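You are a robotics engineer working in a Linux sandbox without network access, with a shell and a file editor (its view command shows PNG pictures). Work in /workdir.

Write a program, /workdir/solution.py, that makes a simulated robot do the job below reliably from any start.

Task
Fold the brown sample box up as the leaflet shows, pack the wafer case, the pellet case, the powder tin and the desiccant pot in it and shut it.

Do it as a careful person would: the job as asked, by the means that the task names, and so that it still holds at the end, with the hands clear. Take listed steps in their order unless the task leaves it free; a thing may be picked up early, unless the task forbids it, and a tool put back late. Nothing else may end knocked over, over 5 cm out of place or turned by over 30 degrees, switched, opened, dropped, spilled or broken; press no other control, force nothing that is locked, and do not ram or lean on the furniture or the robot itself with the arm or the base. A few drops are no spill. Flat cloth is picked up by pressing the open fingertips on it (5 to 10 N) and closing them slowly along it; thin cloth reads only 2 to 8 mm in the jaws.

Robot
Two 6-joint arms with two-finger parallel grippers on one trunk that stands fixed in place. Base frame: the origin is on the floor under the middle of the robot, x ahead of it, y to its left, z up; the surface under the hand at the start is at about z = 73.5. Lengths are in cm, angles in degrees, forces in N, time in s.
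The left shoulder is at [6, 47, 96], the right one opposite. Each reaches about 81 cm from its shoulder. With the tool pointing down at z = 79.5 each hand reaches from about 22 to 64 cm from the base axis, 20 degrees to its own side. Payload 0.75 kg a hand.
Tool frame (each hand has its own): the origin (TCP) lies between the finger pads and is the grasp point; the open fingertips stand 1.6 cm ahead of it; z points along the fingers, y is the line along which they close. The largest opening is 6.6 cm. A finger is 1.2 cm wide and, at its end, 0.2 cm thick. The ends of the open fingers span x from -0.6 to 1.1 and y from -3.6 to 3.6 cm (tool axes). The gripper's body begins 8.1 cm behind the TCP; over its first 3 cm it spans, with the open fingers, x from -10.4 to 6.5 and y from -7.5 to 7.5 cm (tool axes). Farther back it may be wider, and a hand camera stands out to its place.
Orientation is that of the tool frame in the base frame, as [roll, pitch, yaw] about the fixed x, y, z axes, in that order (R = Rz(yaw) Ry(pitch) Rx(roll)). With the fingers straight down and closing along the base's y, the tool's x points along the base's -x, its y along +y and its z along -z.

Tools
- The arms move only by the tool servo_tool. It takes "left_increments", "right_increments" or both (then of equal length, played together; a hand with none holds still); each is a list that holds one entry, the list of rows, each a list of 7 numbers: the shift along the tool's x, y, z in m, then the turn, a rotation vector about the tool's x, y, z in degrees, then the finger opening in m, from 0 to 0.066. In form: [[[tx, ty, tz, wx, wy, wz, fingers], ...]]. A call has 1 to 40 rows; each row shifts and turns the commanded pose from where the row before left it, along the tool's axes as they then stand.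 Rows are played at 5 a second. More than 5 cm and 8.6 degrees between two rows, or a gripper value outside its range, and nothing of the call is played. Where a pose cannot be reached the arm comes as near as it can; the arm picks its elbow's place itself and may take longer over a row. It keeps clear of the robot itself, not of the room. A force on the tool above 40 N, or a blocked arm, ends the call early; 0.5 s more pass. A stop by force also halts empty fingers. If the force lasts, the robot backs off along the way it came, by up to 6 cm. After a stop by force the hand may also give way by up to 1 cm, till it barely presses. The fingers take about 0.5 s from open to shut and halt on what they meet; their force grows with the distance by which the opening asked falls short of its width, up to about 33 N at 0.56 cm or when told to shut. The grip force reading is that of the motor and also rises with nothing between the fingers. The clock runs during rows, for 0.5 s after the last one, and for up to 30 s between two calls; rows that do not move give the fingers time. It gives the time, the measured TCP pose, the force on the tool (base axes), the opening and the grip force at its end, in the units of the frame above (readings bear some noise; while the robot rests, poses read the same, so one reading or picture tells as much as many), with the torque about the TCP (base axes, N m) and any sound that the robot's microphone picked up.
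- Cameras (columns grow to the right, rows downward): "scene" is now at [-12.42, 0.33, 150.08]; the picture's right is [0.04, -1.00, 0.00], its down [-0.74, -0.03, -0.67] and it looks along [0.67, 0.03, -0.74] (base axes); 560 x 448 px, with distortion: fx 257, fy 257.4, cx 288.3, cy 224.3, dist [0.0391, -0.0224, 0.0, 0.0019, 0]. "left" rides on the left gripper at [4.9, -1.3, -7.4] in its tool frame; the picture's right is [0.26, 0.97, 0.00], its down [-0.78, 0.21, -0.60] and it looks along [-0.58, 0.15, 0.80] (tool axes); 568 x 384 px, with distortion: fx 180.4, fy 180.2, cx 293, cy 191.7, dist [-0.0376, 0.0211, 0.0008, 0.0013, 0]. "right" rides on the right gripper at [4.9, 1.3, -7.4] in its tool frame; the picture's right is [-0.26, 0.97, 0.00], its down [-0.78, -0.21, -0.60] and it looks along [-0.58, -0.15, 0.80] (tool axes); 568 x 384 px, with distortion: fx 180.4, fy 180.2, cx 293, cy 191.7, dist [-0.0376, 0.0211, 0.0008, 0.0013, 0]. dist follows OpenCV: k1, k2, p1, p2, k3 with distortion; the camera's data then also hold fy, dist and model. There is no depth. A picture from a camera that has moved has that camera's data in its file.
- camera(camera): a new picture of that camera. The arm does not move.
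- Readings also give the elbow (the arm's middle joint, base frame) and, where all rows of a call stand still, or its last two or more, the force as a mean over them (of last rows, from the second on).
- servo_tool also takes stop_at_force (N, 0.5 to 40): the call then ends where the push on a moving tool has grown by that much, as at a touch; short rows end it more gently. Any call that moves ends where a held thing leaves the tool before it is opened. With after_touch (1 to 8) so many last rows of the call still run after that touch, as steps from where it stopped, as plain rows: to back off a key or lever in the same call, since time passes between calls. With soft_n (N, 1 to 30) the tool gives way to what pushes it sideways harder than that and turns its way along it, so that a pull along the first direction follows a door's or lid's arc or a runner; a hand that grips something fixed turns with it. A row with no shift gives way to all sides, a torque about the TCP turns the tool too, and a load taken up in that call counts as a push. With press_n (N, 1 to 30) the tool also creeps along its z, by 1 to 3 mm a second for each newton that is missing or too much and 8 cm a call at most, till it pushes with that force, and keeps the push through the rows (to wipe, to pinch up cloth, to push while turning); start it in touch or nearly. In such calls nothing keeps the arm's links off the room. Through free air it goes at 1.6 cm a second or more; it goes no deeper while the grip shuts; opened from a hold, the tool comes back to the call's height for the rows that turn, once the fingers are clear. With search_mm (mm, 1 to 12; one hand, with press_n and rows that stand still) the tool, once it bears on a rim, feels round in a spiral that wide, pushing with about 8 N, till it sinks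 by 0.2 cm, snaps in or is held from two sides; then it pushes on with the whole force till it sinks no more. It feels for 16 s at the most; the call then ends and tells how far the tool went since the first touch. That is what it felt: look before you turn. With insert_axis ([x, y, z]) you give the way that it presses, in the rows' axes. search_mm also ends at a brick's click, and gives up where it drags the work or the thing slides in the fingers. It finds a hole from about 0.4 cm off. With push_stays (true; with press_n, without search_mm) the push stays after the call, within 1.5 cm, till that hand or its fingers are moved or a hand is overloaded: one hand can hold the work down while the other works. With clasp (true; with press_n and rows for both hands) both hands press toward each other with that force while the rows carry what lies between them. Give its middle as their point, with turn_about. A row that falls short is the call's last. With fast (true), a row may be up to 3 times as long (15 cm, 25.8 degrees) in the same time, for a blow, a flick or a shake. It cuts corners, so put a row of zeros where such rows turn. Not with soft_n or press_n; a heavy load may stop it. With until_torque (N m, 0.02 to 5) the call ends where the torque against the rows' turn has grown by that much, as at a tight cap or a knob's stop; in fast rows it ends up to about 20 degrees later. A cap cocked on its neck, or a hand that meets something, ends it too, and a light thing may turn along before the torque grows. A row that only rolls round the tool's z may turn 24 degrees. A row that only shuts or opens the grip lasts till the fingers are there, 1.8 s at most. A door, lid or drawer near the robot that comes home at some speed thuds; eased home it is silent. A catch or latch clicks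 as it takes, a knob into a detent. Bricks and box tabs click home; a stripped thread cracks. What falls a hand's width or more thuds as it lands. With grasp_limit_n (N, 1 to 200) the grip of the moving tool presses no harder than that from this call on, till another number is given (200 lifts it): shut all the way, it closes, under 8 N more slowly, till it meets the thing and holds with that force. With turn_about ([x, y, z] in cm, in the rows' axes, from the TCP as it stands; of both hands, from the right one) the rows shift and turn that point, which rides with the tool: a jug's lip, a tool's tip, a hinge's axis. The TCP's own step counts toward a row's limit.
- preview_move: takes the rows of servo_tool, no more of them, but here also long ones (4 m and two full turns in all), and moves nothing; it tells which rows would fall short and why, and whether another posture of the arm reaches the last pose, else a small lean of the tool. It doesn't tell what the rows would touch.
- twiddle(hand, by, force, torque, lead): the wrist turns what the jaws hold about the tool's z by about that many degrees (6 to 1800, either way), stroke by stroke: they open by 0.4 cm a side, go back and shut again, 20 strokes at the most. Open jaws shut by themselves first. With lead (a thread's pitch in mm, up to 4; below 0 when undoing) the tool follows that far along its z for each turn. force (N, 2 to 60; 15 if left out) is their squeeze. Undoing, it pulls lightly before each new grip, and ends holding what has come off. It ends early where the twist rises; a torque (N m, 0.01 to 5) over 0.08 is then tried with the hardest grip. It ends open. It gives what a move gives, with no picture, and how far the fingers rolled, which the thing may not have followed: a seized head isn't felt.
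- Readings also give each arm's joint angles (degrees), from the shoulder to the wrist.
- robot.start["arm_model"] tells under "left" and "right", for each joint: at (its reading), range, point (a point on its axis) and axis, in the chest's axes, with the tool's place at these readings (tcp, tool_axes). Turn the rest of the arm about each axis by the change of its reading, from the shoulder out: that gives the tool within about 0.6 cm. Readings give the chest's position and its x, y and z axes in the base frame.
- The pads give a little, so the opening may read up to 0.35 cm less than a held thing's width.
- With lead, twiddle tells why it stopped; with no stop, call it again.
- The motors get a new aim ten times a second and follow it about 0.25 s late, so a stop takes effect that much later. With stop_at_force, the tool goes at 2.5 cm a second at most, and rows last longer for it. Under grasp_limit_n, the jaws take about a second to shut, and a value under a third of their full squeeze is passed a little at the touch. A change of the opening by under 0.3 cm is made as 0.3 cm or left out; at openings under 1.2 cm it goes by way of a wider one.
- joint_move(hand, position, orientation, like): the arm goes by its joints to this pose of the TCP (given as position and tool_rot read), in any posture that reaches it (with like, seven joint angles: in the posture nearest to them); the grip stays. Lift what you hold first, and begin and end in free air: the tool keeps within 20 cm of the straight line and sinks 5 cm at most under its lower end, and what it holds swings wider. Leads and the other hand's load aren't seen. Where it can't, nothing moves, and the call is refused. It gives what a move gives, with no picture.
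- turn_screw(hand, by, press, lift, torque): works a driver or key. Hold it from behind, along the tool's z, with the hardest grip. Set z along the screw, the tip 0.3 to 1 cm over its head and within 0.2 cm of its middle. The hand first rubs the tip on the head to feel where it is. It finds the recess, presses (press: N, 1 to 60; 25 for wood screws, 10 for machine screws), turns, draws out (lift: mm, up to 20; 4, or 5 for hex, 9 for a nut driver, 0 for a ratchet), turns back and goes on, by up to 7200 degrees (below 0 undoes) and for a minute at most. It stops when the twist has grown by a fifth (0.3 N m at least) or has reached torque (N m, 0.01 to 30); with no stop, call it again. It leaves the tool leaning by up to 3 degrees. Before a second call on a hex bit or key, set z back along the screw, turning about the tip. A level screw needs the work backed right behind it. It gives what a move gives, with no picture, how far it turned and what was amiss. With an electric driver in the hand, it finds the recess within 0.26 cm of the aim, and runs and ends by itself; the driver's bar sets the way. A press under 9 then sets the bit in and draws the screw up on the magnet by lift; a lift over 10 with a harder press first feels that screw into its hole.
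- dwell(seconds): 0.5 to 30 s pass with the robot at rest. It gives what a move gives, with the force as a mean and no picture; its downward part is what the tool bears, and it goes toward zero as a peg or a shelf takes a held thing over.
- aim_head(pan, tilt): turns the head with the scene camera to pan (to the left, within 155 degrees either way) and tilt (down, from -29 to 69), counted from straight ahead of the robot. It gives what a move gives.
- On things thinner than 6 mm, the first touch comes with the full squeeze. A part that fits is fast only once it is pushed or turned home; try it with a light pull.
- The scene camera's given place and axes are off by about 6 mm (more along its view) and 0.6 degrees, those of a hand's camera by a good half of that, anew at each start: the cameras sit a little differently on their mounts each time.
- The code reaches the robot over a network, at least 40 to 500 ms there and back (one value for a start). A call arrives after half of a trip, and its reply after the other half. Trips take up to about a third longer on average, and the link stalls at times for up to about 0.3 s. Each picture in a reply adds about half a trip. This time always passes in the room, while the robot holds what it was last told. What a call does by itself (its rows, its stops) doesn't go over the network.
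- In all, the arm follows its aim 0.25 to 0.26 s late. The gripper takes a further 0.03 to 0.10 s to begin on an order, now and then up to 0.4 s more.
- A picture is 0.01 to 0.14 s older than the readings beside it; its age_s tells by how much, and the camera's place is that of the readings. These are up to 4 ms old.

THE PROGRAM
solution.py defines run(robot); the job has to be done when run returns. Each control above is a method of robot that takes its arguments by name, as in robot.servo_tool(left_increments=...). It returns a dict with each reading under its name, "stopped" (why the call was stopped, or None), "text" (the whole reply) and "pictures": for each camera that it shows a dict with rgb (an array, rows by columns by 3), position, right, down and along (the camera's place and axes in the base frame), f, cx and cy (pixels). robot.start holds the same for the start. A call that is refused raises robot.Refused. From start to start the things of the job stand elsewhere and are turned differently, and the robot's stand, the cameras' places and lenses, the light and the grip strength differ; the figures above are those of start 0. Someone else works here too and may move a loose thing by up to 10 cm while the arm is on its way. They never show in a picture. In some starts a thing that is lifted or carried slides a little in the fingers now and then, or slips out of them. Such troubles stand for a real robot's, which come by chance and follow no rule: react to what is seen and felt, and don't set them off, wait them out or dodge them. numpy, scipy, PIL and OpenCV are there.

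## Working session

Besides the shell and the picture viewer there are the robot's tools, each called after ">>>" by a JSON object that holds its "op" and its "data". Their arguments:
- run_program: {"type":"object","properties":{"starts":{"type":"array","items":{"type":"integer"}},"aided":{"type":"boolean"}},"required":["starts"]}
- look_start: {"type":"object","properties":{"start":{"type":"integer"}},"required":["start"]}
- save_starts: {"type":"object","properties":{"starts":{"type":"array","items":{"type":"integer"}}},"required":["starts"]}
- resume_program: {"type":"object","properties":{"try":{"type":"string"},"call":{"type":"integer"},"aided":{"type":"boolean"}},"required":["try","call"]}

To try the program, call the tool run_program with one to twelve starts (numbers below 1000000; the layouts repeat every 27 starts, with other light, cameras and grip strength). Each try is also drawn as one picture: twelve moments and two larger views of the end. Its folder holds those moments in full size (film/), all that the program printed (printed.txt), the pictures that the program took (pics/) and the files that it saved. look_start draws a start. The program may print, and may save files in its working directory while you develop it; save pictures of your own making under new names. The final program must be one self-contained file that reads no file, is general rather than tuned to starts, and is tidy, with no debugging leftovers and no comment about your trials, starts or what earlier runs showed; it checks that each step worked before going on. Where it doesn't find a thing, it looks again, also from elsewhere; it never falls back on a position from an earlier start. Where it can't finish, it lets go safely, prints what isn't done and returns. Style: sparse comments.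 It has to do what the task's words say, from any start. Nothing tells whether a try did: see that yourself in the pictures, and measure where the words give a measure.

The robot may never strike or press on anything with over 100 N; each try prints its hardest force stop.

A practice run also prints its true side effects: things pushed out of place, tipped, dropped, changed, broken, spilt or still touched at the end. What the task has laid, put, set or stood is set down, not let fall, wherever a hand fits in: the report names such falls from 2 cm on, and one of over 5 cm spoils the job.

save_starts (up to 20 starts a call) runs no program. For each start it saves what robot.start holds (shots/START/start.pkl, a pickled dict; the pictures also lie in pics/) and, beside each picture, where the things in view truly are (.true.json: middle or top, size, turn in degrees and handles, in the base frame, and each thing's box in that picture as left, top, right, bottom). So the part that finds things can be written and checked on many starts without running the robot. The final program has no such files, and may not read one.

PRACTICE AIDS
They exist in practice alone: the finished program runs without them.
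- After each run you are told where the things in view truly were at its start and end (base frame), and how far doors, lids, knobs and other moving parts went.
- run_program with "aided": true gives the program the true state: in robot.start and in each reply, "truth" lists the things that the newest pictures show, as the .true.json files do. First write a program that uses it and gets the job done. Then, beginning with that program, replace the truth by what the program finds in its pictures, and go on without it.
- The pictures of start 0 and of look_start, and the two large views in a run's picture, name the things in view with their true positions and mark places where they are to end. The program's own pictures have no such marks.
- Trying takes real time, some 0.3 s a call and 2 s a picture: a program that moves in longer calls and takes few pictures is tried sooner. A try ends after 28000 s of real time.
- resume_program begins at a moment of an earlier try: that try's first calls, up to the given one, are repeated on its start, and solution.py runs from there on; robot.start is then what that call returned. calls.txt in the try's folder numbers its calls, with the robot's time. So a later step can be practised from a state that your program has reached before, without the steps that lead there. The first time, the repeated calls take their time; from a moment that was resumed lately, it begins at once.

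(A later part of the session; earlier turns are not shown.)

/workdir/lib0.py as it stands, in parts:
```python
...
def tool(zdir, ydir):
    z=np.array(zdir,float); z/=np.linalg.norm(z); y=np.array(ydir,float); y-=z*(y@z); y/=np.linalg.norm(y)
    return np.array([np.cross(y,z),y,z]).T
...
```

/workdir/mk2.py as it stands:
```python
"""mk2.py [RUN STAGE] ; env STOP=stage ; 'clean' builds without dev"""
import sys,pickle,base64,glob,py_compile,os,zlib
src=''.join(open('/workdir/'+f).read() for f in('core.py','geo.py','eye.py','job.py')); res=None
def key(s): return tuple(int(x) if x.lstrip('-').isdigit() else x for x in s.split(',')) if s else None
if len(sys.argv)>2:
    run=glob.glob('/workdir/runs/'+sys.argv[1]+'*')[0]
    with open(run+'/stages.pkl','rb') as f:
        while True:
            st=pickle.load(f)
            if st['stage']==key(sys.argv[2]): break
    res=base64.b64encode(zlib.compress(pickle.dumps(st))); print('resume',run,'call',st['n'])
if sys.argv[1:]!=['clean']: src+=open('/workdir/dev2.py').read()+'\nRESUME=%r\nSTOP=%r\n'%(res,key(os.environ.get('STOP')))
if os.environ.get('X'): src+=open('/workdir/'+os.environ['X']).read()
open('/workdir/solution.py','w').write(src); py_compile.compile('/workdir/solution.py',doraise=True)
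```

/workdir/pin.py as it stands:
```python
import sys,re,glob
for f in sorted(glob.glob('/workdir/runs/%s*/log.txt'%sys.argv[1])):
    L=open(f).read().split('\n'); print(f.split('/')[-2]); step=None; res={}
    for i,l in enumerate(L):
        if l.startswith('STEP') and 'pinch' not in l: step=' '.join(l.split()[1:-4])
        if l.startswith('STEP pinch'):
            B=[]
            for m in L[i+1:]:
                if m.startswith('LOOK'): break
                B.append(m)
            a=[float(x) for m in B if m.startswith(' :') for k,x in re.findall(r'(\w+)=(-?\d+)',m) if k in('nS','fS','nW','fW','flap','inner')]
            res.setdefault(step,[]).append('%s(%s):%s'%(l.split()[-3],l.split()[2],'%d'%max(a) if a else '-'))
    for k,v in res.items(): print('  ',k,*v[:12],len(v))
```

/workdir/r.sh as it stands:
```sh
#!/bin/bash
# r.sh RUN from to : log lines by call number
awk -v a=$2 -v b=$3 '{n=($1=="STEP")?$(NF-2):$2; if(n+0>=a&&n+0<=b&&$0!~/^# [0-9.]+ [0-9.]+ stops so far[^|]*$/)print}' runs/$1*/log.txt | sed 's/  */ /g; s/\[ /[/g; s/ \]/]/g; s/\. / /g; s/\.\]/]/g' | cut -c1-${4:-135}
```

>>> {"op": "run_program", "data": {"starts": [54,58,66,75,79,77], "aided": true}}

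```text
start 54: the program ran to its end; ended at 1045 s after 462 calls; force stops 1, the hardest at 40 N; side effects: none; picture: runs/042_start54/film.png
truly, at the start (base frame, cm): brown sample box middle [45.7, 13.6, 73.6], turned -169.0 degrees; wafer case middle [57.3, 34.9, 74.4], turned 119.0 degrees; brown sample box inside top [45.8, 13.4, 73.8], turned -169.0 degrees; pellet case middle [50.2, 45.5, 74.4], turned 161.0 degrees; powder tin middle [55.1, -35.3, 74.5], turned -173.0 degrees; desiccant pot middle [42.0, -20.1, 74.5], turned 95.0 degrees; brown sample box inner wall middle [42.7, 28.8, 73.6], turned to 0.0 degrees (shut 90.0, open 0.0); brown sample box wall top middle [43.3, 26.1, 73.6], turned to -0.0 degrees (shut 90.0, open 0.0); brown sample box front wall middle [43.8, 23.4, 73.6], turned to -0.0 degrees (shut 90.0, open 0.0); brown sample box left front ear middle [54.1, 25.6, 73.6], turned to -0.0 degrees (shut 90.0, open 0.0); brown sample box right front ear middle [33.4, 21.6, 73.6], turned to -0.0 degrees (shut 90.0, open 0.0); brown sample box right back ear middle [37.3, 1.7, 73.6], turned to 0.0 degrees (shut 90.0, open 0.0); brown sample box right lid wing middle [40.2, -7.8, 73.6], turned to 0.0 degrees (shut 90.0, open 0.0); brown sample box left side middle [56.1, 15.6, 73.6], turned to -0.0 degrees (shut 90.0, open 0.0); brown sample box right side middle [35.4, 11.5, 73.6], turned to -0.0 degrees (shut 90.0, open 0.0); brown sample box lid middle [49.5, -5.7, 73.6], turned to 0.0 degrees (shut 90.0, open 0.0)
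truly, at the end (base frame, cm): brown sample box middle [42.8, 5.1, 73.6], turned -180.0 degrees; brown sample box inside top [42.8, 4.9, 73.8], turned -180.0 degrees; column lid middle [56.1, 69.5, 74.5], turned -180.0 degrees; relief valve middle [63.0, 61.5, 75.5], turned -180.0 degrees; brown sample box wall top middle [42.7, 12.5, 78.4], turned to 94.2 degrees (shut 90.0, open 0.0); brown sample box front wall middle [42.7, 12.8, 76.1], turned to 89.5 degrees (shut 90.0, open 0.0); brown sample box inner wall middle [42.7, 12.1, 76.0], turned to 85.8 degrees (shut 90.0, open 0.0); brown sample box lid flap middle [42.7, 11.7, 76.1], turned to 84.5 degrees (shut 90.0, open 0.0)
truly, parts that move: brown sample box inner wall turns from 90 (shut) to 0 (open) degrees: 0 at the start, 0 to 107.5 on the way, 85.8 at the end; brown sample box wall top turns from 90 (shut) to 0 (open) degrees: -0 at the start, -0.3 to 97.3 on the way, 94.2 at the end; brown sample box front wall turns from 90 (shut) to 0 (open) degrees: -0 at the start, -0.3 to 91.4 on the way, 89.5 at the end; brown sample box left front ear turns from 90 (shut) to 0 (open) degrees: -0 at the start, -21.4 to 156.4 on the way, 89.6 at the end; brown sample box right front ear turns from 90 (shut) to 0 (open) degrees: -0 at the start, -32 to 156.1 on the way, 90 at the end; brown sample box right back ear turns from 90 (shut) to 0 (open) degrees: 0 at the start, -31.9 to 166.3 on the way, 89.4 at the end; brown sample box right lid wing turns from 90 (shut) to 0 (open) degrees: 0 at the start, 0 to 172 on the way, 90.9 at the end; brown sample box left side turns from 90 (shut) to 0 (open) degrees: -0 at the start, -0 to 144.9 on the way, 89.7 at the end
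Trying again: stopped in row 3 (left hand): the force on the tool passed its limit at 40 N (the readings are from after the stop); the commanded pose is now the measured one
The box is folded, packed and shut.

start 58: the program ran to its end; ended at 979 s after 426 calls; force stops 0; side effects: none; picture: runs/042_start58/film.png
truly, at the start (base frame, cm): brown sample box middle [44.4, 3.1, 73.6], turned 31.0 degrees; wafer case middle [62.8, 38.1, 74.4], turned 130.0 degrees; brown sample box inside top [44.4, 3.3, 73.8], turned 31.0 degrees; pellet case middle [52.8, 53.3, 74.4], turned 126.0 degrees; powder tin middle [49.0, -32.5, 74.5], turned 89.0 degrees; desiccant pot middle [42.7, -25.6, 74.5], turned 63.0 degrees; brown sample box left front ear middle [40.7, -11.1, 73.6], turned to -0.0 degrees (shut 90.0, open 0.0); brown sample box left side middle [35.4, -2.3, 73.6], turned to 0.0 degrees (shut 90.0, open 0.0); brown sample box front wall middle [49.6, -5.5, 73.6], turned to -0.0 degrees (shut 90.0, open 0.0); brown sample box wall top middle [51.0, -7.8, 73.6], turned to -0.0 degrees (shut 90.0, open 0.0); brown sample box inner wall middle [52.4, -10.2, 73.6], turned to 0.0 degrees (shut 90.0, open 0.0); brown sample box left back ear middle [30.3, 6.3, 73.6], turned to 0.0 degrees (shut 90.0, open 0.0); brown sample box right lid wing middle [42.4, 25.1, 73.6], turned to 0.0 degrees (shut 90.0, open 0.0); brown sample box right front ear middle [58.8, -0.2, 73.6], turned to -0.0 degrees (shut 90.0, open 0.0); brown sample box lid flap middle [29.7, 27.8, 73.6], turned to 0.0 degrees (shut 90.0, open 0.0); brown sample box lid middle [34.4, 20.0, 73.6], turned to -0.0 degrees (shut 90.0, open 0.0)
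truly, at the end (base frame, cm): brown sample box middle [43.5, -5.1, 73.6], turned 0.0 degrees; brown sample box inside top [43.5, -4.9, 73.8], turned 0.0 degrees; brown sample box wall top middle [43.5, -12.4, 78.4], turned to 91.9 degrees (shut 90.0, open 0.0); brown sample box front wall middle [43.5, -12.8, 76.1], turned to 89.4 degrees (shut 90.0, open 0.0); relief valve middle [63.0, 66.5, 75.5], turned 180.0 degrees; brown sample box inner wall middle [43.5, -12.0, 76.1], turned to 87.3 degrees (shut 90.0, open 0.0); column lid middle [56.1, 74.5, 74.5], turned 180.0 degrees
truly, parts that move: brown sample box left front ear turns from 90 (shut) to 0 (open) degrees: -0 at the start, -30.7 to 160.9 on the way, 90 at the end; brown sample box left side turns from 90 (shut) to 0 (open) degrees: 0 at the start, 0 to 148.6 on the way, 89.7 at the end; brown sample box front wall turns from 90 (shut) to 0 (open) degrees: -0 at the start, -0.2 to 91.1 on the way, 89.4 at the end; brown sample box wall top turns from 90 (shut) to 0 (open) degrees: -0 at the start, -0 to 96 on the way, 91.9 at the end; brown sample box inner wall turns from 90 (shut) to 0 (open) degrees: 0 at the start, -1.2 to 108.9 on the way, 87.3 at the end; brown sample box left back ear turns from 90 (shut) to 0 (open) degrees: 0 at the start, -30.7 to 167.4 on the way, 89.4 at the end; brown sample box right lid wing turns from 90 (shut) to 0 (open) degrees: 0 at the start, 0 to 172 on the way, 90.8 at the end; brown sample box right front ear turns from 90 (shut) to 0 (open) degrees: -0 at the start, -21.7 to 156.8 on the way, 89.6 at the end
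The box is folded, packed and shut.

start 66: the program ran to its end; ended at 518 s after 271 calls; force stops 5, the hardest at 40 N; side effects: none; picture: runs/042_start66/film.png
truly, at the start (base frame, cm): brown sample box middle [51.0, 2.3, 73.6], turned -7.0 degrees; wafer case middle [39.4, 34.0, 74.4], turned -35.0 degrees; brown sample box inside top [51.0, 2.5, 73.8], turned -7.0 degrees; pellet case middle [47.2, 39.7, 74.4], turned 147.0 degrees; powder tin middle [46.0, -33.7, 74.5], turned 106.0 degrees; desiccant pot middle [59.3, -25.0, 74.5], turned 70.0 degrees; brown sample box left front ear middle [39.3, -6.5, 73.6], turned to -0.0 degrees (shut 90.0, open 0.0); brown sample box left side middle [40.5, 3.6, 73.6], turned to -0.0 degrees (shut 90.0, open 0.0); brown sample box wall top middle [49.4, -10.4, 73.6], turned to -0.0 degrees (shut 90.0, open 0.0); brown sample box inner wall middle [49.1, -13.1, 73.6], turned to 0.0 degrees (shut 90.0, open 0.0); brown sample box front wall middle [49.8, -7.7, 73.6], turned to -0.0 degrees (shut 90.0, open 0.0); brown sample box left lid wing middle [44.0, 23.3, 73.6], turned to 0.0 degrees (shut 90.0, open 0.0); brown sample box left back ear middle [41.8, 13.6, 73.6], turned to 0.0 degrees (shut 90.0, open 0.0); brown sample box lid middle [53.4, 21.8, 73.6], turned to 0.0 degrees (shut 90.0, open 0.0); brown sample box back wall middle [52.3, 12.3, 73.6], turned to -0.0 degrees (shut 90.0, open 0.0); brown sample box lid flap middle [54.6, 30.8, 73.6], turned to 0.0 degrees (shut 90.0, open 0.0)
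truly, at the end (base frame, cm): brown sample box middle [44.9, -2.6, 73.6], turned -10.0 degrees; wafer case middle [39.4, 34.0, 74.4], turned -35.0 degrees; brown sample box inside top [44.9, -2.4, 73.8], turned -10.0 degrees; pellet case middle [47.2, 39.7, 74.4], turned 147.0 degrees; powder tin middle [46.0, -33.7, 74.5], turned 106.0 degrees; desiccant pot middle [59.3, -25.0, 74.5], turned 70.0 degrees; brown sample box lid flap middle [50.1, 25.7, 73.7], turned to 0.2 degrees (shut 90.0, open 0.0); brown sample box left lid wing middle [39.1, 18.8, 73.7], turned to 0.2 degrees (shut 90.0, open 0.0); brown sample box wall top middle [43.0, -12.9, 77.8], turned to 43.8 degrees (shut 90.0, open 0.0); brown sample box lid middle [48.5, 16.7, 73.6], turned to 0.0 degrees (shut 90.0, open 0.0); brown sample box inner wall middle [43.4, -10.9, 79.4], turned to 50.4 degrees (shut 90.0, open 0.0); brown sample box front wall middle [43.2, -11.5, 75.6], turned to 52.8 degrees (shut 90.0, open 0.0); brown sample box left front ear middle [37.6, -9.2, 76.7], turned to 79.4 degrees (shut 90.0, open 0.0); relief valve middle [68.0, 61.5, 75.5], turned 180.0 degrees
truly, parts that move: brown sample box left front ear turns from 90 (shut) to 0 (open) degrees: -0 at the start, -28.6 to 156.3 on the way, 79.4 at the end; brown sample box left side turns from 90 (shut) to 0 (open) degrees: -0 at the start, -0 to 148 on the way, 76.3 at the end; brown sample box wall top turns from 90 (shut) to 0 (open) degrees: -0 at the start, -0 to 88.3 on the way, 43.8 at the end; brown sample box inner wall turns from 90 (shut) to 0 (open) degrees: 0 at the start, 0 to 87.7 on the way, 50.4 at the end; brown sample box front wall turns from 90 (shut) to 0 (open) degrees: -0 at the start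, -0.3 to 91.6 on the way, 52.8 at the end; brown sample box left lid wing turns from 90 (shut) to 0 (open) degrees: 0 at the start, 0 to 0.3 on the way, 0.2 at the end; brown sample box left back ear turns from 90 (shut) to 0 (open) degrees: 0 at the start, -28.6 to 160.2 on the way, 81.1 at the end; brown sample box lid turns from 90 (shut) to 0 (open) degrees: 0 at the start, -0.1 to 0.1 on the way, 0 at the end
Trying again: stopped in row 2 (right hand): the held thing left the tool; the commanded pose is now the measured one
Trying again: stopped in row 1 (right hand): the held thing left the tool; the commanded pose is now the measured one
Trying again: stopped in row 3 (right hand): the force on the tool passed its limit at 40 N (the readings are from after the stop); the commanded pose is now the measured one
Trying again: stopped in row 3 (right hand): the force on the tool passed its limit at 40 N (the readings are from after the stop); the commanded pose is now the measured one
Trying again: stopped in row 3 (right hand): the force on the tool passed its limit at 40 N (the readings are from after the stop); the commanded pose is now the measured one
Trying again: stopped in row 3 (right hand): the force on the tool passed its limit at 40 N (the readings are from after the stop); the commanded pose is now the measured one
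Trying again: stopped in row 3 (right hand): the force on the tool passed its limit at 40 N (the readings are from after the stop); the commanded pose is now the measured one
Not done: lock the front wall; fold the far wing up; fold the near wing up; fold the flap up; square the back ears; pack the wafer case; pack the pellet case; pack the powder tin; pack the desiccant pot; raise the back wall; shut the lid

start 75: the program ran to its end; ended at 619 s after 319 calls; force stops 8, the hardest at 46 N; side effects: none; picture: runs/042_start75/film.png
truly, at the start (base frame, cm): brown sample box middle [42.6, 3.5, 73.6], turned 30.0 degrees; wafer case middle [62.7, 38.9, 74.4], turned -120.0 degrees; brown sample box inside top [42.5, 3.7, 73.8], turned 30.0 degrees; pellet case middle [56.6, 27.8, 74.4], turned -98.0 degrees; powder tin middle [44.8, -35.0, 74.5], turned 71.0 degrees; desiccant pot middle [34.2, -23.3, 74.5], turned 77.0 degrees; brown sample box right lid wing middle [40.7, 25.5, 73.6], turned to 0.0 degrees (shut 90.0, open 0.0); brown sample box lid middle [32.6, 20.4, 73.6], turned to -0.0 degrees (shut 90.0, open 0.0); brown sample box right back ear middle [46.6, 17.5, 73.6], turned to 0.0 degrees (shut 90.0, open 0.0); brown sample box back wall middle [37.5, 12.2, 73.6], turned to -0.0 degrees (shut 90.0, open 0.0); brown sample box lid flap middle [28.0, 28.3, 73.6], turned to 0.0 degrees (shut 90.0, open 0.0); brown sample box left lid wing middle [24.3, 15.9, 73.6], turned to 0.0 degrees (shut 90.0, open 0.0); brown sample box right side middle [51.7, 8.9, 73.6], turned to -0.0 degrees (shut 90.0, open 0.0); brown sample box left back ear middle [28.4, 6.8, 73.6], turned to 0.0 degrees (shut 90.0, open 0.0); brown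 sample box left side middle [33.5, -1.8, 73.6], turned to 0.0 degrees (shut 90.0, open 0.0); brown sample box left front ear middle [38.7, -10.6, 73.6], turned to -0.0 degrees (shut 90.0, open 0.0)
truly, at the end (base frame, cm): brown sample box middle [44.4, -3.5, 73.7], turned -9.0 degrees; wafer case middle [62.7, 38.9, 74.4], turned -120.0 degrees; brown sample box inside top [44.5, -3.3, 73.8], turned -9.0 degrees; pellet case middle [50.3, 33.8, 74.4], turned -105.0 degrees; powder tin middle [44.8, -35.0, 74.5], turned 71.0 degrees; desiccant pot middle [41.1, -44.3, 74.5], turned 41.0 degrees; brown sample box lid flap middle [49.0, 24.9, 73.7], turned to 0.3 degrees (shut 90.0, open 0.0); brown sample box left lid wing middle [38.2, 17.7, 73.7], turned to 0.5 degrees (shut 90.0, open 0.0); column lid middle [56.1, 69.5, 74.5], turned -180.0 degrees; brown sample box wall top middle [42.7, -13.9, 77.8], turned to 43.1 degrees (shut 90.0, open 0.0); relief valve middle [63.0, 61.5, 75.5], turned -180.0 degrees; brown sample box inner wall middle [43.1, -11.8, 79.4], turned to 52.5 degrees (shut 90.0, open 0.0); brown sample box lid middle [47.6, 15.9, 73.6], turned to 0.0 degrees (shut 90.0, open 0.0); brown sample box front wall middle [43.0, -12.5, 75.6], turned to 52.6 degrees (shut 90.0, open 0.0); brown sample box left front ear middle [37.3, -10.4, 76.6], turned to 77.6 degrees (shut 90.0, open 0.0); brown sample box right front ear middle [49.1, -12.2, 76.7], turned to 78.9 degrees (shut 90.0, open 0.0)
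truly, parts that move: brown sample box right lid wing turns from 90 (shut) to 0 (open) degrees: 0 at the start, 0 to 0.3 on the way, 0.3 at the end; brown sample box lid turns from 90 (shut) to 0 (open) degrees: -0 at the start, -0.1 to 0.1 on the way, 0 at the end; brown sample box right back ear turns from 90 (shut) to 0 (open) degrees: 0 at the start, -21.9 to 154.5 on the way, 77.2 at the end; brown sample box back wall turns from 90 (shut) to 0 (open) degrees: -0 at the start, -0.1 to 1.1 on the way, -0 at the end; brown sample box lid flap turns from 90 (shut) to 0 (open) degrees: 0 at the start, 0 to 0.4 on the way, 0.3 at the end; brown sample box left lid wing turns from 90 (shut) to 0 (open) degrees: 0 at the start, 0 to 0.7 on the way, 0.5 at the end; brown sample box right side turns from 90 (shut) to 0 (open) degrees: -0 at the start, -0 to 145.2 on the way, 74.4 at the end; brown sample box left back ear turns from 90 (shut) to 0 (open) degrees: 0 at the start, -32.4 to 167.8 on the way, 84.3 at the end
Trying again: stopped in row 3 (right hand): the held thing left the tool; the commanded pose is now the measured one
Trying again: stopped in row 3 (right hand): the force on the tool passed its limit at 41 N (the readings are from after the stop); the commanded pose is now the measured one
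Trying again: stopped in row 3 (right hand): the force on the tool passed its limit at 40 N (the readings are from after the stop); the commanded pose is now the measured one
Trying again: stopped in row 2 (right hand): the force on the tool passed its limit at 40 N (the readings are from after the stop); the commanded pose is now the measured one
Trying again: stopped in row 3 (right hand): the force on the tool passed its limit at 40 N (the readings are from after the stop); the commanded pose is now the measured one
Trying again: stopped in row 3 (right hand): the force on the tool passed its limit at 40 N (the readings are from after the stop); the commanded pose is now the measured one
Not done: lock the front wall; fold the far wing up; fold the near wing up; fold the flap up; square the back ears; pack the wafer case; pack the pellet case; pack the powder tin; pack the desiccant pot; raise the back wall; shut the lid

start 79: the program ran to its end; ended at 879 s after 466 calls; force stops 0; side effects: none; picture: runs/042_start79/film.png
truly, at the start (base frame, cm): brown sample box middle [47.4, 4.8, 73.6], turned 2.0 degrees; wafer case middle [38.1, 38.9, 74.4], turned 109.0 degrees; brown sample box inside top [47.4, 4.9, 73.8], turned 2.0 degrees; pellet case middle [62.0, 40.0, 74.4], turned -71.0 degrees; powder tin middle [36.8, -36.0, 74.5], turned -173.0 degrees; desiccant pot middle [31.0, -9.1, 74.5], turned -155.0 degrees; brown sample box left front ear middle [37.3, -5.9, 73.6], turned to -0.0 degrees (shut 90.0, open 0.0); brown sample box lid middle [46.6, 24.4, 73.6], turned to 0.0 degrees (shut 90.0, open 0.0); brown sample box lid flap middle [46.3, 33.5, 73.6], turned to 0.0 degrees (shut 90.0, open 0.0); brown sample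 box left lid wing middle [37.1, 24.3, 73.6], turned to 0.0 degrees (shut 90.0, open 0.0); brown sample box left side middle [36.9, 4.3, 73.6], turned to -0.0 degrees (shut 90.0, open 0.0); brown sample box front wall middle [47.8, -5.3, 73.6], turned to -0.0 degrees (shut 90.0, open 0.0); brown sample box wall top middle [48.0, -8.0, 73.6], turned to -0.0 degrees (shut 90.0, open 0.0); brown sample box inner wall middle [48.1, -10.7, 73.6], turned to 0.0 degrees (shut 90.0, open 0.0); brown sample box right lid wing middle [56.2, 25.1, 73.6], turned to 0.0 degrees (shut 90.0, open 0.0); brown sample box back wall middle [47.0, 14.8, 73.6], turned to -0.0 degrees (shut 90.0, open 0.0)
truly, at the end (base frame, cm): brown sample box middle [43.1, -5.1, 73.6], turned 0.0 degrees; brown sample box inside top [43.1, -5.0, 73.8], turned 0.0 degrees; column lid middle [56.1, 69.5, 74.5], turned 180.0 degrees; relief valve middle [63.0, 61.5, 75.5], turned 180.0 degrees; brown sample box wall top middle [43.1, -12.5, 78.4], turned to 93.9 degrees (shut 90.0, open 0.0); brown sample box front wall middle [43.1, -12.8, 76.1], turned to 89.4 degrees (shut 90.0, open 0.0); brown sample box inner wall middle [43.1, -12.1, 76.0], turned to 85.6 degrees (shut 90.0, open 0.0); brown sample box lid flap middle [43.1, -11.7, 76.4], turned to 86.1 degrees (shut 90.0, open 0.0)
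truly, parts that move: brown sample box left front ear turns from 90 (shut) to 0 (open) degrees: -0 at the start, -29.6 to 154 on the way, 90 at the end; brown sample box lid turns from 90 (shut) to 0 (open) degrees: 0 at the start, -0.2 to 93.2 on the way, 93.1 at the end; brown sample box lid flap turns from 90 (shut) to 0 (open) degrees: 0 at the start, 0 to 109.5 on the way, 86.1 at the end; brown sample box left lid wing turns from 90 (shut) to 0 (open) degrees: 0 at the start, 0 to 172 on the way, 89.2 at the end; brown sample box left side turns from 90 (shut) to 0 (open) degrees: -0 at the start, -0 to 148.3 on the way, 90 at the end; brown sample box front wall turns from 90 (shut) to 0 (open) degrees: -0 at the start, -0.2 to 90.7 on the way, 89.4 at the end; brown sample box wall top turns from 90 (shut) to 0 (open) degrees: -0 at the start, -0 to 93.9 on the way, 93.9 at the end; brown sample box inner wall turns from 90 (shut) to 0 (open) degrees: 0 at the start, 0 to 110 on the way, 85.6 at the end
Trying again: the fingers missed the wafer case
Trying again: stopped in row 8 (right hand): the held thing left the tool; the commanded pose is now the measured one
The box is folded, packed and shut.

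start 77: the program ran to its end; ended at 1044 s after 461 calls; force stops 4, the hardest at 44 N; side effects: none; picture: runs/042_start77/film.png
truly, at the start (base frame, cm): brown sample box middle [45.5, -1.0, 73.6], turned 0.0 degrees; wafer case middle [44.1, 40.0, 74.4], turned 31.0 degrees; brown sample box inside top [45.5, -0.9, 73.8], turned 0.0 degrees; pellet case middle [54.7, 34.2, 74.4], turned 41.0 degrees; powder tin middle [68.0, -25.1, 74.5], turned -76.0 degrees; desiccant pot middle [51.2, -26.5, 74.5], turned 132.0 degrees; brown sample box left lid wing middle [35.9, 18.9, 73.6], turned to 0.0 degrees (shut 90.0, open 0.0); brown sample box lid middle [45.5, 18.6, 73.6], turned to 0.0 degrees (shut 90.0, open 0.0); brown sample box left back ear middle [34.9, 8.9, 73.6], turned to 0.0 degrees (shut 90.0, open 0.0); brown sample box lid flap middle [45.4, 27.7, 73.6], turned to 0.0 degrees (shut 90.0, open 0.0); brown sample box back wall middle [45.5, 9.0, 73.6], turned to -0.0 degrees (shut 90.0, open 0.0); brown sample box right lid wing middle [55.0, 18.9, 73.6], turned to 0.0 degrees (shut 90.0, open 0.0); brown sample box left side middle [35.0, -1.1, 73.6], turned to -0.0 degrees (shut 90.0, open 0.0); brown sample box right back ear middle [56.0, 9.0, 73.6], turned to 0.0 degrees (shut 90.0, open 0.0); brown sample box right side middle [56.1, -1.0, 73.6], turned to -0.0 degrees (shut 90.0, open 0.0); brown sample box left front ear middle [35.0, -11.3, 73.6], turned to -0.0 degrees (shut 90.0, open 0.0)
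truly, at the end (base frame, cm): brown sample box middle [43.8, -4.8, 73.6], turned 3.0 degrees; brown sample box inside top [43.8, -4.6, 73.8], turned 3.0 degrees; brown sample box wall top middle [44.2, -12.1, 78.5], turned to 89.5 degrees (shut 90.0, open 0.0); brown sample box front wall middle [44.2, -12.5, 76.1], turned to 89.5 degrees (shut 90.0, open 0.0); brown sample box inner wall middle [44.1, -11.8, 76.1], turned to 91.0 degrees (shut 90.0, open 0.0); brown sample box lid flap middle [44.1, -11.4, 76.4], turned to 85.4 degrees (shut 90.0, open 0.0); relief valve middle [68.0, 61.5, 75.5], turned 180.0 degrees
truly, parts that move: brown sample box left lid wing turns from 90 (shut) to 0 (open) degrees: 0 at the start, 0 to 172 on the way, 91.6 at the end; brown sample box lid turns from 90 (shut) to 0 (open) degrees: 0 at the start, -0.2 to 92.9 on the way, 92.8 at the end; brown sample box left back ear turns from 90 (shut) to 0 (open) degrees: 0 at the start, -26.8 to 166.2 on the way, 89.4 at the end; brown sample box lid flap turns from 90 (shut) to 0 (open) degrees: 0 at the start, 0 to 106.7 on the way, 85.4 at the end; brown sample box back wall turns from 90 (shut) to 0 (open) degrees: -0 at the start, -0.4 to 90.5 on the way, 87.4 at the end; brown sample box right lid wing turns from 90 (shut) to 0 (open) degrees: 0 at the start, 0 to 172 on the way, 90.9 at the end; brown sample box left side turns from 90 (shut) to 0 (open) degrees: -0 at the start, -0 to 147.1 on the way, 89.2 at the end; brown sample box right back ear turns from 90 (shut) to 0 (open) degrees: 0 at the start, -17.1 to 163.1 on the way, 89.4 at the end
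Trying again: stopped in row 3 (right hand): the force on the tool passed its limit at 40 N (the readings are from after the stop); the commanded pose is now the measured one
Trying again: stopped in row 3 (right hand): the force on the tool passed its limit at 40 N (the readings are from after the stop); the commanded pose is now the measured one
The box is folded, packed and shut.
```

```bash
cd /workdir && python3 pin.py 042 | sed 's/  */ /g' && for r in 54 66 75 79 77; do echo == $r; grep -aE '^(STEP (lock|regroup)|FAIL [^p])' runs/042_start$r/log.txt | sed 's/the force on the tool.*/FORCE/; s/the held thing.*/LEFT/' | cut -c1-70 | head -7; done
```

```text
042_start54
 fold_side -1 56(15):20 80(15):43 2
 fold_side 1 113(15):14 126(9):43 2
 lock_front 175(15):36 1
 fold_wing 1 238(15):21 253(9):40 2
 fold_wing -1 292(15):14 307(9):43 2
 fold_lid_flap 335(15):32 1
042_start58
 fold_side -1 56(9):41 1
 fold_side 1 89(9):14 104(12):21 118(15):33 3
 lock_front 169(9):14 1
 fold_wing 1 232(9):33 1
 fold_wing -1 271(9):40 1
 fold_lid_flap 298(9):40 1
042_start66
 fold_side -1 48(15):35 1
 fold_side 1 81(15):14 95(9):40 2
 lock_front 144(15):35 1
042_start75
 fold_side -1 56(9):7 70(12):36 2
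 fold_side 1 103(9):33 1
 lock_front 152(9):28 1
042_start77
 fold_side -1 50(9):38 1
 fold_side 1 83(9):39 1
 lock_front 134(9):14 1
 fold_wing 1 276(9):39 1
 fold_wing -1 309(9):41 1
 fold_lid_flap 336(9):39 1
042_start79
 fold_side -1 56(9):39 1
 fold_side 1 89(9):26 1
 lock_front 138(9):22 1
 fold_wing 1 199(9):21 213(12):25 228(15):42 3
 fold_wing -1 267(9):14 280(12):14 293(15):30 3
 fold_lid_flap 321(9):42 1
== 54
FAIL fold_side stopped in row 3 (left hand): FORCE
STEP regroup call 65 t 120.1
STEP lock_front call 175 t 384.7
== 66
STEP lock_front call 144 t 264.6
FAIL lock_front stopped in row 2 (right hand): LEFT
STEP regroup call 176 t 326.9
FAIL regroup stopped in row 1 (right hand): LEFT
STEP regroup call 177 t 328.4
STEP lock_front call 186 t 342.9
FAIL lock_front stopped in row 3 (right hand): FORCE
== 75
STEP lock_front call 152 t 279.6
FAIL lock_front stopped in row 3 (right hand): LEFT
STEP regroup call 186 t 342.8
STEP lock_front call 195 t 357.3
FAIL lock_front stopped in row 3 (right hand): FORCE
STEP regroup call 204 t 378.1
STEP lock_front call 213 t 392.9
== 79
FAIL make_room the fingers missed the wafer case
STEP regroup call 35 t 42.6
STEP lock_front call 138 t 263.7
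FAIL shut_lid stopped in row 8 (right hand): LEFT
STEP regroup call 441 t 833.0
== 77
STEP lock_front call 134 t 291.0
STEP lock_front call 180 t 387.8
FAIL lock_front stopped in row 3 (right hand): FORCE
STEP regroup call 189 t 414.6
STEP lock_front call 198 t 430.3
FAIL lock_front stopped in row 3 (right hand): FORCE
STEP regroup call 207 t 456.7
```

```bash
cd /workdir && cat > f2.sh <<'E'
#!/bin/bash
# f2.sh RUN from to [arm]
./r.sh $1 $2 $3 170 | grep -aE "^ :|LOOK|^#| ${4:-r} aim" | sed 's/^ *//; s/ z [-0-9. ]*$//; s/push \[[^]]*\] //; s/^\([0-9]*\) [0-9.]* [lr] aim/\1/; s/: the force on the tool.*/ FORCE/; s/: the held thing.*/ LEFT/' | cut -c1-125 | tr '\n' '~' | sed 's/~: [0-9]*/ =>/g' | tr '~' '\n'
E
chmod +x f2.sh; ./f2.sh 042_start66 160 194; echo; ./f2.sh 042_start75 168 186
```

```text
LOOK 160 3 0.92 [41.6 -4.9 -6.9] d [0.4 0.1 0.1] front=1/-0 top=3/0 inner=8/12 nS=45/76 nFE=84/79 fS=76/75
161 [3.5 -19 10] err [0.15 0.08 -0.47] F [1 1 3] gap 6.17 0.1
163 [3.5 -17.23 2.07] err [-0.16 -0.19 -0.64] F [-4 -1 3] gap 3.99 0.1
164 [3.5 -6.07 8.9] err [0.42 -0.26 0.19] F [-6 -7 2] gap 6.6 0.0 => front=72 top=7 inner=22 nFE=84 fFE=83 => nS=91 nFE=89
166 [3.5 -3.02 8.07] err [-0.23 0.06 -0.13] F [-8 -8 8] gap 6.6 0.1 => front=91 top=35 inner=32 nFE=95 fFE=102
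167 [3.5 -2.65 6.59] err [-0.17 -0.09 -0.5] F [2 2 7] gap 6.53 0.1 => top=88 nFE=90 fS=89 fFE=92
168 [3.5 -18 10] err [-0.01 0.18 0.03] F [7 2 -4] gap 6.6 0.1 => front=48 top=43 inner=15 fS=75 fFE=80
LOOK 171 3 0.81 [41.5 -5 -6.5] d [0.3 0.1 0.5] front=50/48 top=44/43 inner=22/15 nS=80/91 nFE=84/88 fS=76/75
172 [3.5 -19 7] err [0.17 0.23 0.11] F [2 1 3] gap 6.6 0.1
173 [3.5 -6.61 4.9] err [0.25 -0.05 -0.07] F [-5 -4 4] gap 6.04 0.8 => front=86 top=58 inner=19 fFE=104
174 [3.5 -6.59 3.72] err [0.28 -0.23 -0.25] F [-5 -4 6] gap 6.07 1.1 => top=80 inner=26 fS=90
175 [3.5 -6.8 3.07] err [0.25 0.04 0.53] F [-9 -5 15] gap 4.98 0.9 => front=82 inner=36 fFE=99
# 176 326.9 stopped in row 2 (right hand) LEFT
176 [3.5 -6.68 2.25] err [0.4 -0.64 -0.42] F [2 2 -1] gap 3.23 0.8 => front=88 top=70 inner=88 fFE=89
# 177 328.4 stopped in row 1 (right hand) LEFT
177 [3.96 -7.58 8.82] err [-0.07 0.65 -6.63] F [-5 -3 1] gap 3.2 0.7 => inner=78
178 [3.89 -7.25 9.18] err [0.05 0.01 0.04] F [2 1 -5] gap 4.72 0.0 => front=49 top=44 inner=50 nS=76 nFE=80 fS=75 fFE=80
179 [-4.73 -42.81 22.5] err [-0.01 -0.12 0.2] F [6 -0 0] gap 6.6 0.1
LOOK 182 1 0.91 [42 -5.5 -7.2] d [0.7 0.2 0.8] front=49/49 top=45/44 inner=59/50 nS=58/76 nFE=84/80 fS=79/75
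183 [-0.47 -12 12] err [-0.06 -0.27 -0.36] F [-6 -3 2] gap 6.6 0.0
LOOK 186 3 0.90 [41.7 -5.6 -7.7] d [0.4 0.1 0.3] front=49/49 top=41/44 inner=54/50 nS=60/76 nFE=84/80 fS=77/75
187 [3.5 -19 10] err [0.11 -0.17 -0.3] F [1 1 3] gap 6.6 0.0 => nS=91 nFE=88
190 [3.5 -19 7] err [-0.04 -0.2 -0.27] F [2 -1 2] gap 6.6 0.1
191 [3.5 -6.51 3.01] err [0.13 -0.06 -0.02] F [-10 -6 14] gap 6.17 1.5 => front=90 top=48 inner=54 fS=92 fFE=137
192 [3.5 -7.29 1.97] err [0.18 0.68 1.58] F [-14 -8 28] gap 5.97 2.3 => nFE=91
193 [3.5 -7.45 2.15] err [0.15 1.07 1.97] F [-12 -4 28] gap 5.08 3.2
194 [3.5 -6.68 2.25] err [0.09 0.75 2.12] F [-18 -10 33] gap 3.89 21.4 => top=37 inner=66 nFE=114

LOOK 169 3 0.95 [41.9 -6.2 -7.1] d [-0.3 0.4 -0.1] front=1/-0 top=2/2 inner=7/8 nS=76/77 nFE=83/77 fS=75/74
170 [3.5 -19 10] err [-0.13 -0.29 -0.07] F [2 0 2] gap 6.26 0.1
172 [3.5 -17.25 2.03] err [-0.25 -0.35 -0.16] F [-2 -2 3] gap 4.05 0.0
173 [3.5 -6.07 8.9] err [0.17 -0.19 0.01] F [-6 -5 0] gap 6.59 0.0 => front=75 top=8 inner=15 nFE=85 fFE=84 => nS=92 nFE=89
175 [3.5 -3.02 8.07] err [-0.34 -0.01 -0.23] F [-8 -8 9] gap 6.59 0.0 => front=91 top=41 inner=24 nFE=98 fFE=105
176 [3.5 -2.65 6.59] err [-0.23 -0.01 -0.1] F [-6 -3 13] gap 6.47 0.0 => top=81 nFE=94 fS=92 fFE=109
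177 [3.5 -18 10] err [0 0.05 -0.04] F [7 2 -3] gap 6.59 0.1 => front=49 top=40 inner=11 nFE=88 fS=74 fFE=79
LOOK 180 3 0.86 [41.8 -6.3 -7] d [-0.3 0.3 0] front=49/49 top=44/40 inner=21/11 nS=76/91 nFE=83/88 fS=76/74
181 [3.5 -19 7] err [0.03 -0.02 0.01] F [1 0 2] gap 6.59 0.0
182 [3.5 -6.63 4.93] err [0.15 -0.08 -0.21] F [-3 -4 5] gap 6.03 1.1 => front=89 top=57 inner=15 fS=77 fFE=108
183 [3.5 -6.59 3.75] err [0.09 -0.09 -0.09] F [-4 -2 7] gap 6.07 1.5 => top=77 inner=21 fS=90 fFE=113
184 [3.5 -6.8 3.07] err [0.2 0.14 0.75] F [-8 -5 19] gap 5.06 1.1 => front=86 top=82 inner=27 fFE=105
185 [3.5 -6.68 2.25] err [0.2 0.45 1.24] F [-9 -3 20] gap 3.44 4.2 => front=90 top=51 inner=72 fS=92
# 186 342.8 stopped in row 3 (right hand) LEFT
186 [3.5 -7.33 1.3] err [-0.02 0.35 0.15] F [1 1 2] gap 1.72 3.2 => top=71 inner=96 fS=88 fFE=90
```

```bash
cd /workdir && wc -l core.py geo.py eye.py job.py dev2.py mk2.py && cat core.py
```

```text
  269 core.py
  103 geo.py
  299 eye.py
  763 job.py
  106 dev2.py
   14 mk2.py
 1554 total
import copy
import itertools

import cv2
import numpy as np
from scipy.linalg import block_diag
from scipy.spatial import ConvexHull
from scipy.spatial.transform import Rotation

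TABLE = 73.5
UP = np.array([0., 0., 1.])
TIP = np.array([.3, 0., 1.6])


def unit(v):
    v = np.asarray(v, float)
    return v / np.linalg.norm(v, axis=-1, keepdims=True)


def turn(axis, degrees=None):
    """Rotation about an axis, or by a rotation vector in degrees."""
    v = np.asarray(axis, float) if degrees is None else unit(axis) * degrees
    return cv2.Rodrigues(np.radians(v))[0]


def rx(a):
    return turn([a, 0, 0])


def ry(a):
    return turn([0, a, 0])


def rz(a):
    return turn([0, 0, a])


def rotvec(R):
    return Rotation.from_matrix(R).as_rotvec(degrees=True)


def sin(a):
    return np.sin(np.radians(a))


def cos(a):
    return np.cos(np.radians(a))


def atan2(y, x):
    return np.degrees(np.arctan2(y, x))


def wrap(a):
    return (a + 180) % 360 - 180


def hand(across, tilt, side, lean):
    """Tool axes that close along `across`, tilted that way, with the camera on `side` and leaning there."""
    z = -(cos(lean) * (sin(tilt) * across + cos(tilt) * UP) + sin(lean) * side)
    x = unit(side - z * (z @ side))
    return np.array([x, np.cross(z, x), z]).T


def finger(R, towards, gap):
    """The tip of the finger that lies `towards` a direction, in tool axes."""
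    return TIP + [0, np.sign(R[:, 1] @ towards) * gap / 2, 0]


DOWN = np.diag([-1., 1., -1.])


class Failed(Exception):
    pass


# ---------------------------------------------------------------- arms

LOW = np.array([-175, -104, 30, -175, 13, -175.])
HIGH = np.array([175, 70, 178, 175, 126, 175.])
STIFFNESS = np.array([1.35, 5.5, 5.5, 1.15, 2.5, 0.2])      # N m per degree
SAG = np.array([0, 0.6, 0.2, 0, 0.2, 0])
DEAD_BAND = np.array([0.03, 0.62, 0.4, 0.25, 0.28, 0.1])
UPPER_ARM, FOREARM, HAND = np.array([5.955, 0, 30]), 30., 19.97
TRUNK = 25.      # an upright hand has to stay ahead of this
LEANS = np.array([[0, 0, 0]] + [[a * cos(b), a * sin(b), 0] for a in range(2, 41, 2) for b in range(0, 360, 30)])


class Arm:
    """One arm. `error` holds its joint offsets, camera mount and base offset, as seen by its camera."""

    def __init__(self, name, reading):
        self.name = name
        self.sign = -1 if name == 'left' else 1
        self.shoulder = np.array([6., -47. * self.sign, 96.])
        self.error = np.zeros(18)
        self.read(reading)
        self.halted()

    def read(self, reading):
        n = self.name
        self.read_pose = (np.array(reading[n + '_position'], float),
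                          Rotation.from_euler('xyz', reading[n + '_tool_rot'], degrees=True).as_matrix())
        self.q = np.array(reading[n + '_joint angles'], float)[[0, 1, 3, 4, 5, 6]]
        self.force = np.array(reading[n + '_contact_force'], float)
        self.opening, self.grip = reading[n + '_finger_gap'], reading[n + '_grasp_force']

    def halted(self):
        """Counts on from the measured pose, which is only roughly the commanded one."""
        self.sent, self.aim, self.pull, self.adrift = self.read_pose, self.q, self.q, True
        self.slack, self.bias, self.push = np.zeros(6), np.zeros(6), np.zeros(3)
        self.gap = float(np.clip(self.opening - .6 * (self.grip > 3), 0, 6.6))

    def trim(self):
        """Makes up for what the hand, at rest in free air, is off its aim."""
        self.bias = self.bias + self.aim - self.q
        self.adrift |= self.astray()

    def astray(self):
        return np.linalg.norm(self.tip() - self.aimed()[0]) > 1.6

    def chain(self, q):
        """Nominal TCP place and axes, and each joint's axis and a point on it."""
        s = self.sign
        R1 = rz(s * q[0])
        R2 = R1 @ ry(q[1])
        R3 = R2 @ ry(q[2])
        R4 = R3 @ rz(s * q[3])
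        R5 = R4 @ ry(q[4])
        elbow = self.shoulder + R2 @ UPPER_ARM
        wrist = elbow + FOREARM * R3[:, 2]
        axes = np.array([s * UP, R1[:, 1], R1[:, 1], s * R3[:, 2], R4[:, 1], s * R5[:, 2]])
        points = np.array([self.shoulder, self.shoulder, elbow, wrist, wrist, wrist])
        return wrist + HAND * R5[:, 2], R5 @ rz(s * q[5]), axes, points

    def place(self, q, error=None):
        """True TCP place and axes at these joint readings."""
        e = self.error if error is None else error
        p, R = self.chain(q + e[:6])[:2]
        B = turn(e[15:])
        return self.shoulder + e[12:15] + B @ (p - self.shoulder), B @ R

    def joints(self, p, R, near):
        """Joint readings that put the TCP there, in the posture nearest to `near`; None if out of reach."""
        e, s = self.error, self.sign
        B = turn(e[15:]).T
        R = B @ R
        w = B @ (p - self.shoulder - e[12:15]) - HAND * R[:, 2]
        upper = np.linalg.norm(UPPER_ARM)
        c = (w @ w - upper ** 2 - FOREARM ** 2) / (2 * upper * FOREARM)
        if abs(c) > 1:
            return None
        bend, kink, waist = np.degrees(np.arccos(c)), atan2(UPPER_ARM[0], UPPER_ARM[2]), atan2(w[1], w[0])
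        q1 = atan2(np.hypot(w[0], w[1]), w[2]) - atan2(FOREARM * sin(bend), upper + FOREARM * c) - kink
        M = (rz(waist) @ ry(q1 + bend + kink)).T @ R
        q3, q4 = s * atan2(M[1, 2], M[0, 2]), np.degrees(np.arccos(np.clip(M[2, 2], -1, 1)))
        q5 = s * atan2(M[2, 1], -M[2, 0])
        options = np.array([[s * waist, q1, bend + kink, q3, q4, q5],
                            [s * waist, q1, bend + kink, q3 + 180, -q4, q5 + 180]]) - e[:6]
        return wrap(options[np.abs(wrap(options - near))[:, 3:5].sum(1).argmin()])

    def reach(self, p, R, point=TIP, give=16):
        """Joints that bring a point of the hand to p, with its axes at most `give` degrees from R; or None."""
        for lean in LEANS[np.linalg.norm(LEANS, axis=1) <= give + .1]:
            S = turn(lean) @ R
            q = self.joints(p - S @ point, S, self.aim)
            if q is not None and (LOW < q).all() and (q < HIGH).all():
                tcp, axes = self.chain(q)[:2]
                if tcp[0] > TRUNK + 9.5 * max(axes[0, 2], 0):
                    return q

    def tip(self, point=TIP):
        p, R = self.place(self.q)
        return p + R @ point

    def aimed(self, point=TIP):
        p, R = self.place(self.aim)
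        return p + R @ point, R

    def row(self, q, push, gap, point):
        """Rows that take the joints to q and bear with `push`, allowing for their give and friction."""
        p, R, axes, points = self.chain(q)
        pull = q + (np.cross(axes, p + R @ point - points) @ push) / 100 / STIFFNESS
        self.slack = np.clip(self.slack + (pull - self.pull) / .15, -1, 1)
        self.aim, self.pull, self.push, self.gap = q, pull, push, gap
        p, R = self.chain(pull - SAG + DEAD_BAND * self.slack + self.bias)[:2]
        p0, R0 = self.sent
        self.sent = (p, R)
        w = rotvec(R0.T @ R)
        n = int(max(np.linalg.norm(p - p0) / 4.95, np.linalg.norm(w) / 8.55)) + 1
        return [[*((R0 @ turn(w * i / n)).T @ (p - p0) / n / 100), *(w / n), gap / 100] for i in range(n)]

    def rows(self, ways):
        def solve(p, R):
            q = self.reach(p, R, way.point, way.give)
            if q is None:
                raise Failed('the %s hand cannot reach %s' % (self.name, p.round()))
            return q
        out = []
        for way in ways:
            p0, R0 = self.aimed(way.point)
            p1 = p0 if way.p is None else np.asarray(way.p, float)
            q1 = solve(p1, R0 if way.R is None else way.R)
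            roll = self.sign * (q1[5] - self.aim[5])
            w = rotvec(R0.T @ self.place(q1)[1] @ rz(-roll))
            f0, f1 = self.push, np.zeros(3) if way.push is None else np.asarray(way.push, float)
            g0, g1 = self.gap, self.gap if way.gap is None else float(np.clip(way.gap, 0, 6.6))
            n = int(max(np.linalg.norm(p1 - p0) / way.step, np.linalg.norm(w + roll * UP) / 7.5, way.rows - .5)) + 1
            for k in np.arange(1, n + 1) / n:
                gap = g0 + (g1 - g0) * k
                if k < 1 and min(abs(gap - self.gap), abs(gap - g1)) < .31:
                    gap = self.gap
                q = solve(p0 + (p1 - p0) * k, R0 @ turn(w * k) @ rz(roll * k))
                out += self.row(q, f0 + (f1 - f0) * k, gap, way.point)
        return [[float(x) for x in r] for r in out]


class Way:
    """A waypoint for a point of the hand; `step` is in cm per row, `push` the force to bear with."""

    def __init__(self, p=None, R=None, gap=None, push=None, step=3.5, rows=1, point=TIP, give=16):
        self.p, self.R, self.gap, self.push = p, R, gap, push
        self.step, self.rows, self.point, self.give = step, rows, np.asarray(point, float), give


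class Body:
    def __init__(self, robot):
        self.robot = robot
        self.arms = self.left, self.right = Arm('left', robot.start), Arm('right', robot.start)
        self.clicks = 0

    def call(self, control, **arguments):
        try:
            reply = getattr(self.robot, control)(**arguments)
        except self.robot.Refused as refusal:
            raise Failed(refusal)
        for arm in self.arms:
            arm.read(reply)
            arm.adrift |= arm.name + ' hand out of reach' in reply['text']
        self.clicks += reply['text'].partition('heard:')[2].split('\n')[0].count('click')
        return reply

    def move(self, *plans, firm=False, **options):
        """Plays (arm, waypoints) pairs together. A `firm` move may end in a stop by force."""
        planned = {arm: copy.copy(arm) for arm, _ in plans}
        rows = {arm: planned[arm].rows(ways) for arm, ways in plans}
        n = max(map(len, rows.values()))
        for arm, r in rows.items():
            vars(arm).update(vars(planned[arm]))
            r += [[0., 0., 0., 0., 0., 0., arm.gap / 100]] * (n - len(r))
        for i in range(0, n, 40):
            chunks = {arm.name + '_increments': [r[i:i + 40]] for arm, r in rows.items()}
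            stopped = self.call('servo_tool', **chunks, **options)['stopped']
            if stopped:
                for arm in self.arms:
                    arm.halted()
                if firm:
                    break
                raise Failed(stopped)

    def settle(self):
        """Makes the commanded poses those that the rows count from; the hands have to be in free air."""
        for arm in self.arms:
            arm.bias = np.zeros(6)
            if arm.adrift or arm.astray():
                p, R = arm.sent
                self.call('joint_move', hand=arm.name, position=p.tolist(), like=np.insert(arm.aim, 2, 0).tolist(),
                          orientation=Rotation.from_matrix(R).as_euler('xyz', degrees=True).tolist())
                arm.adrift = False
```

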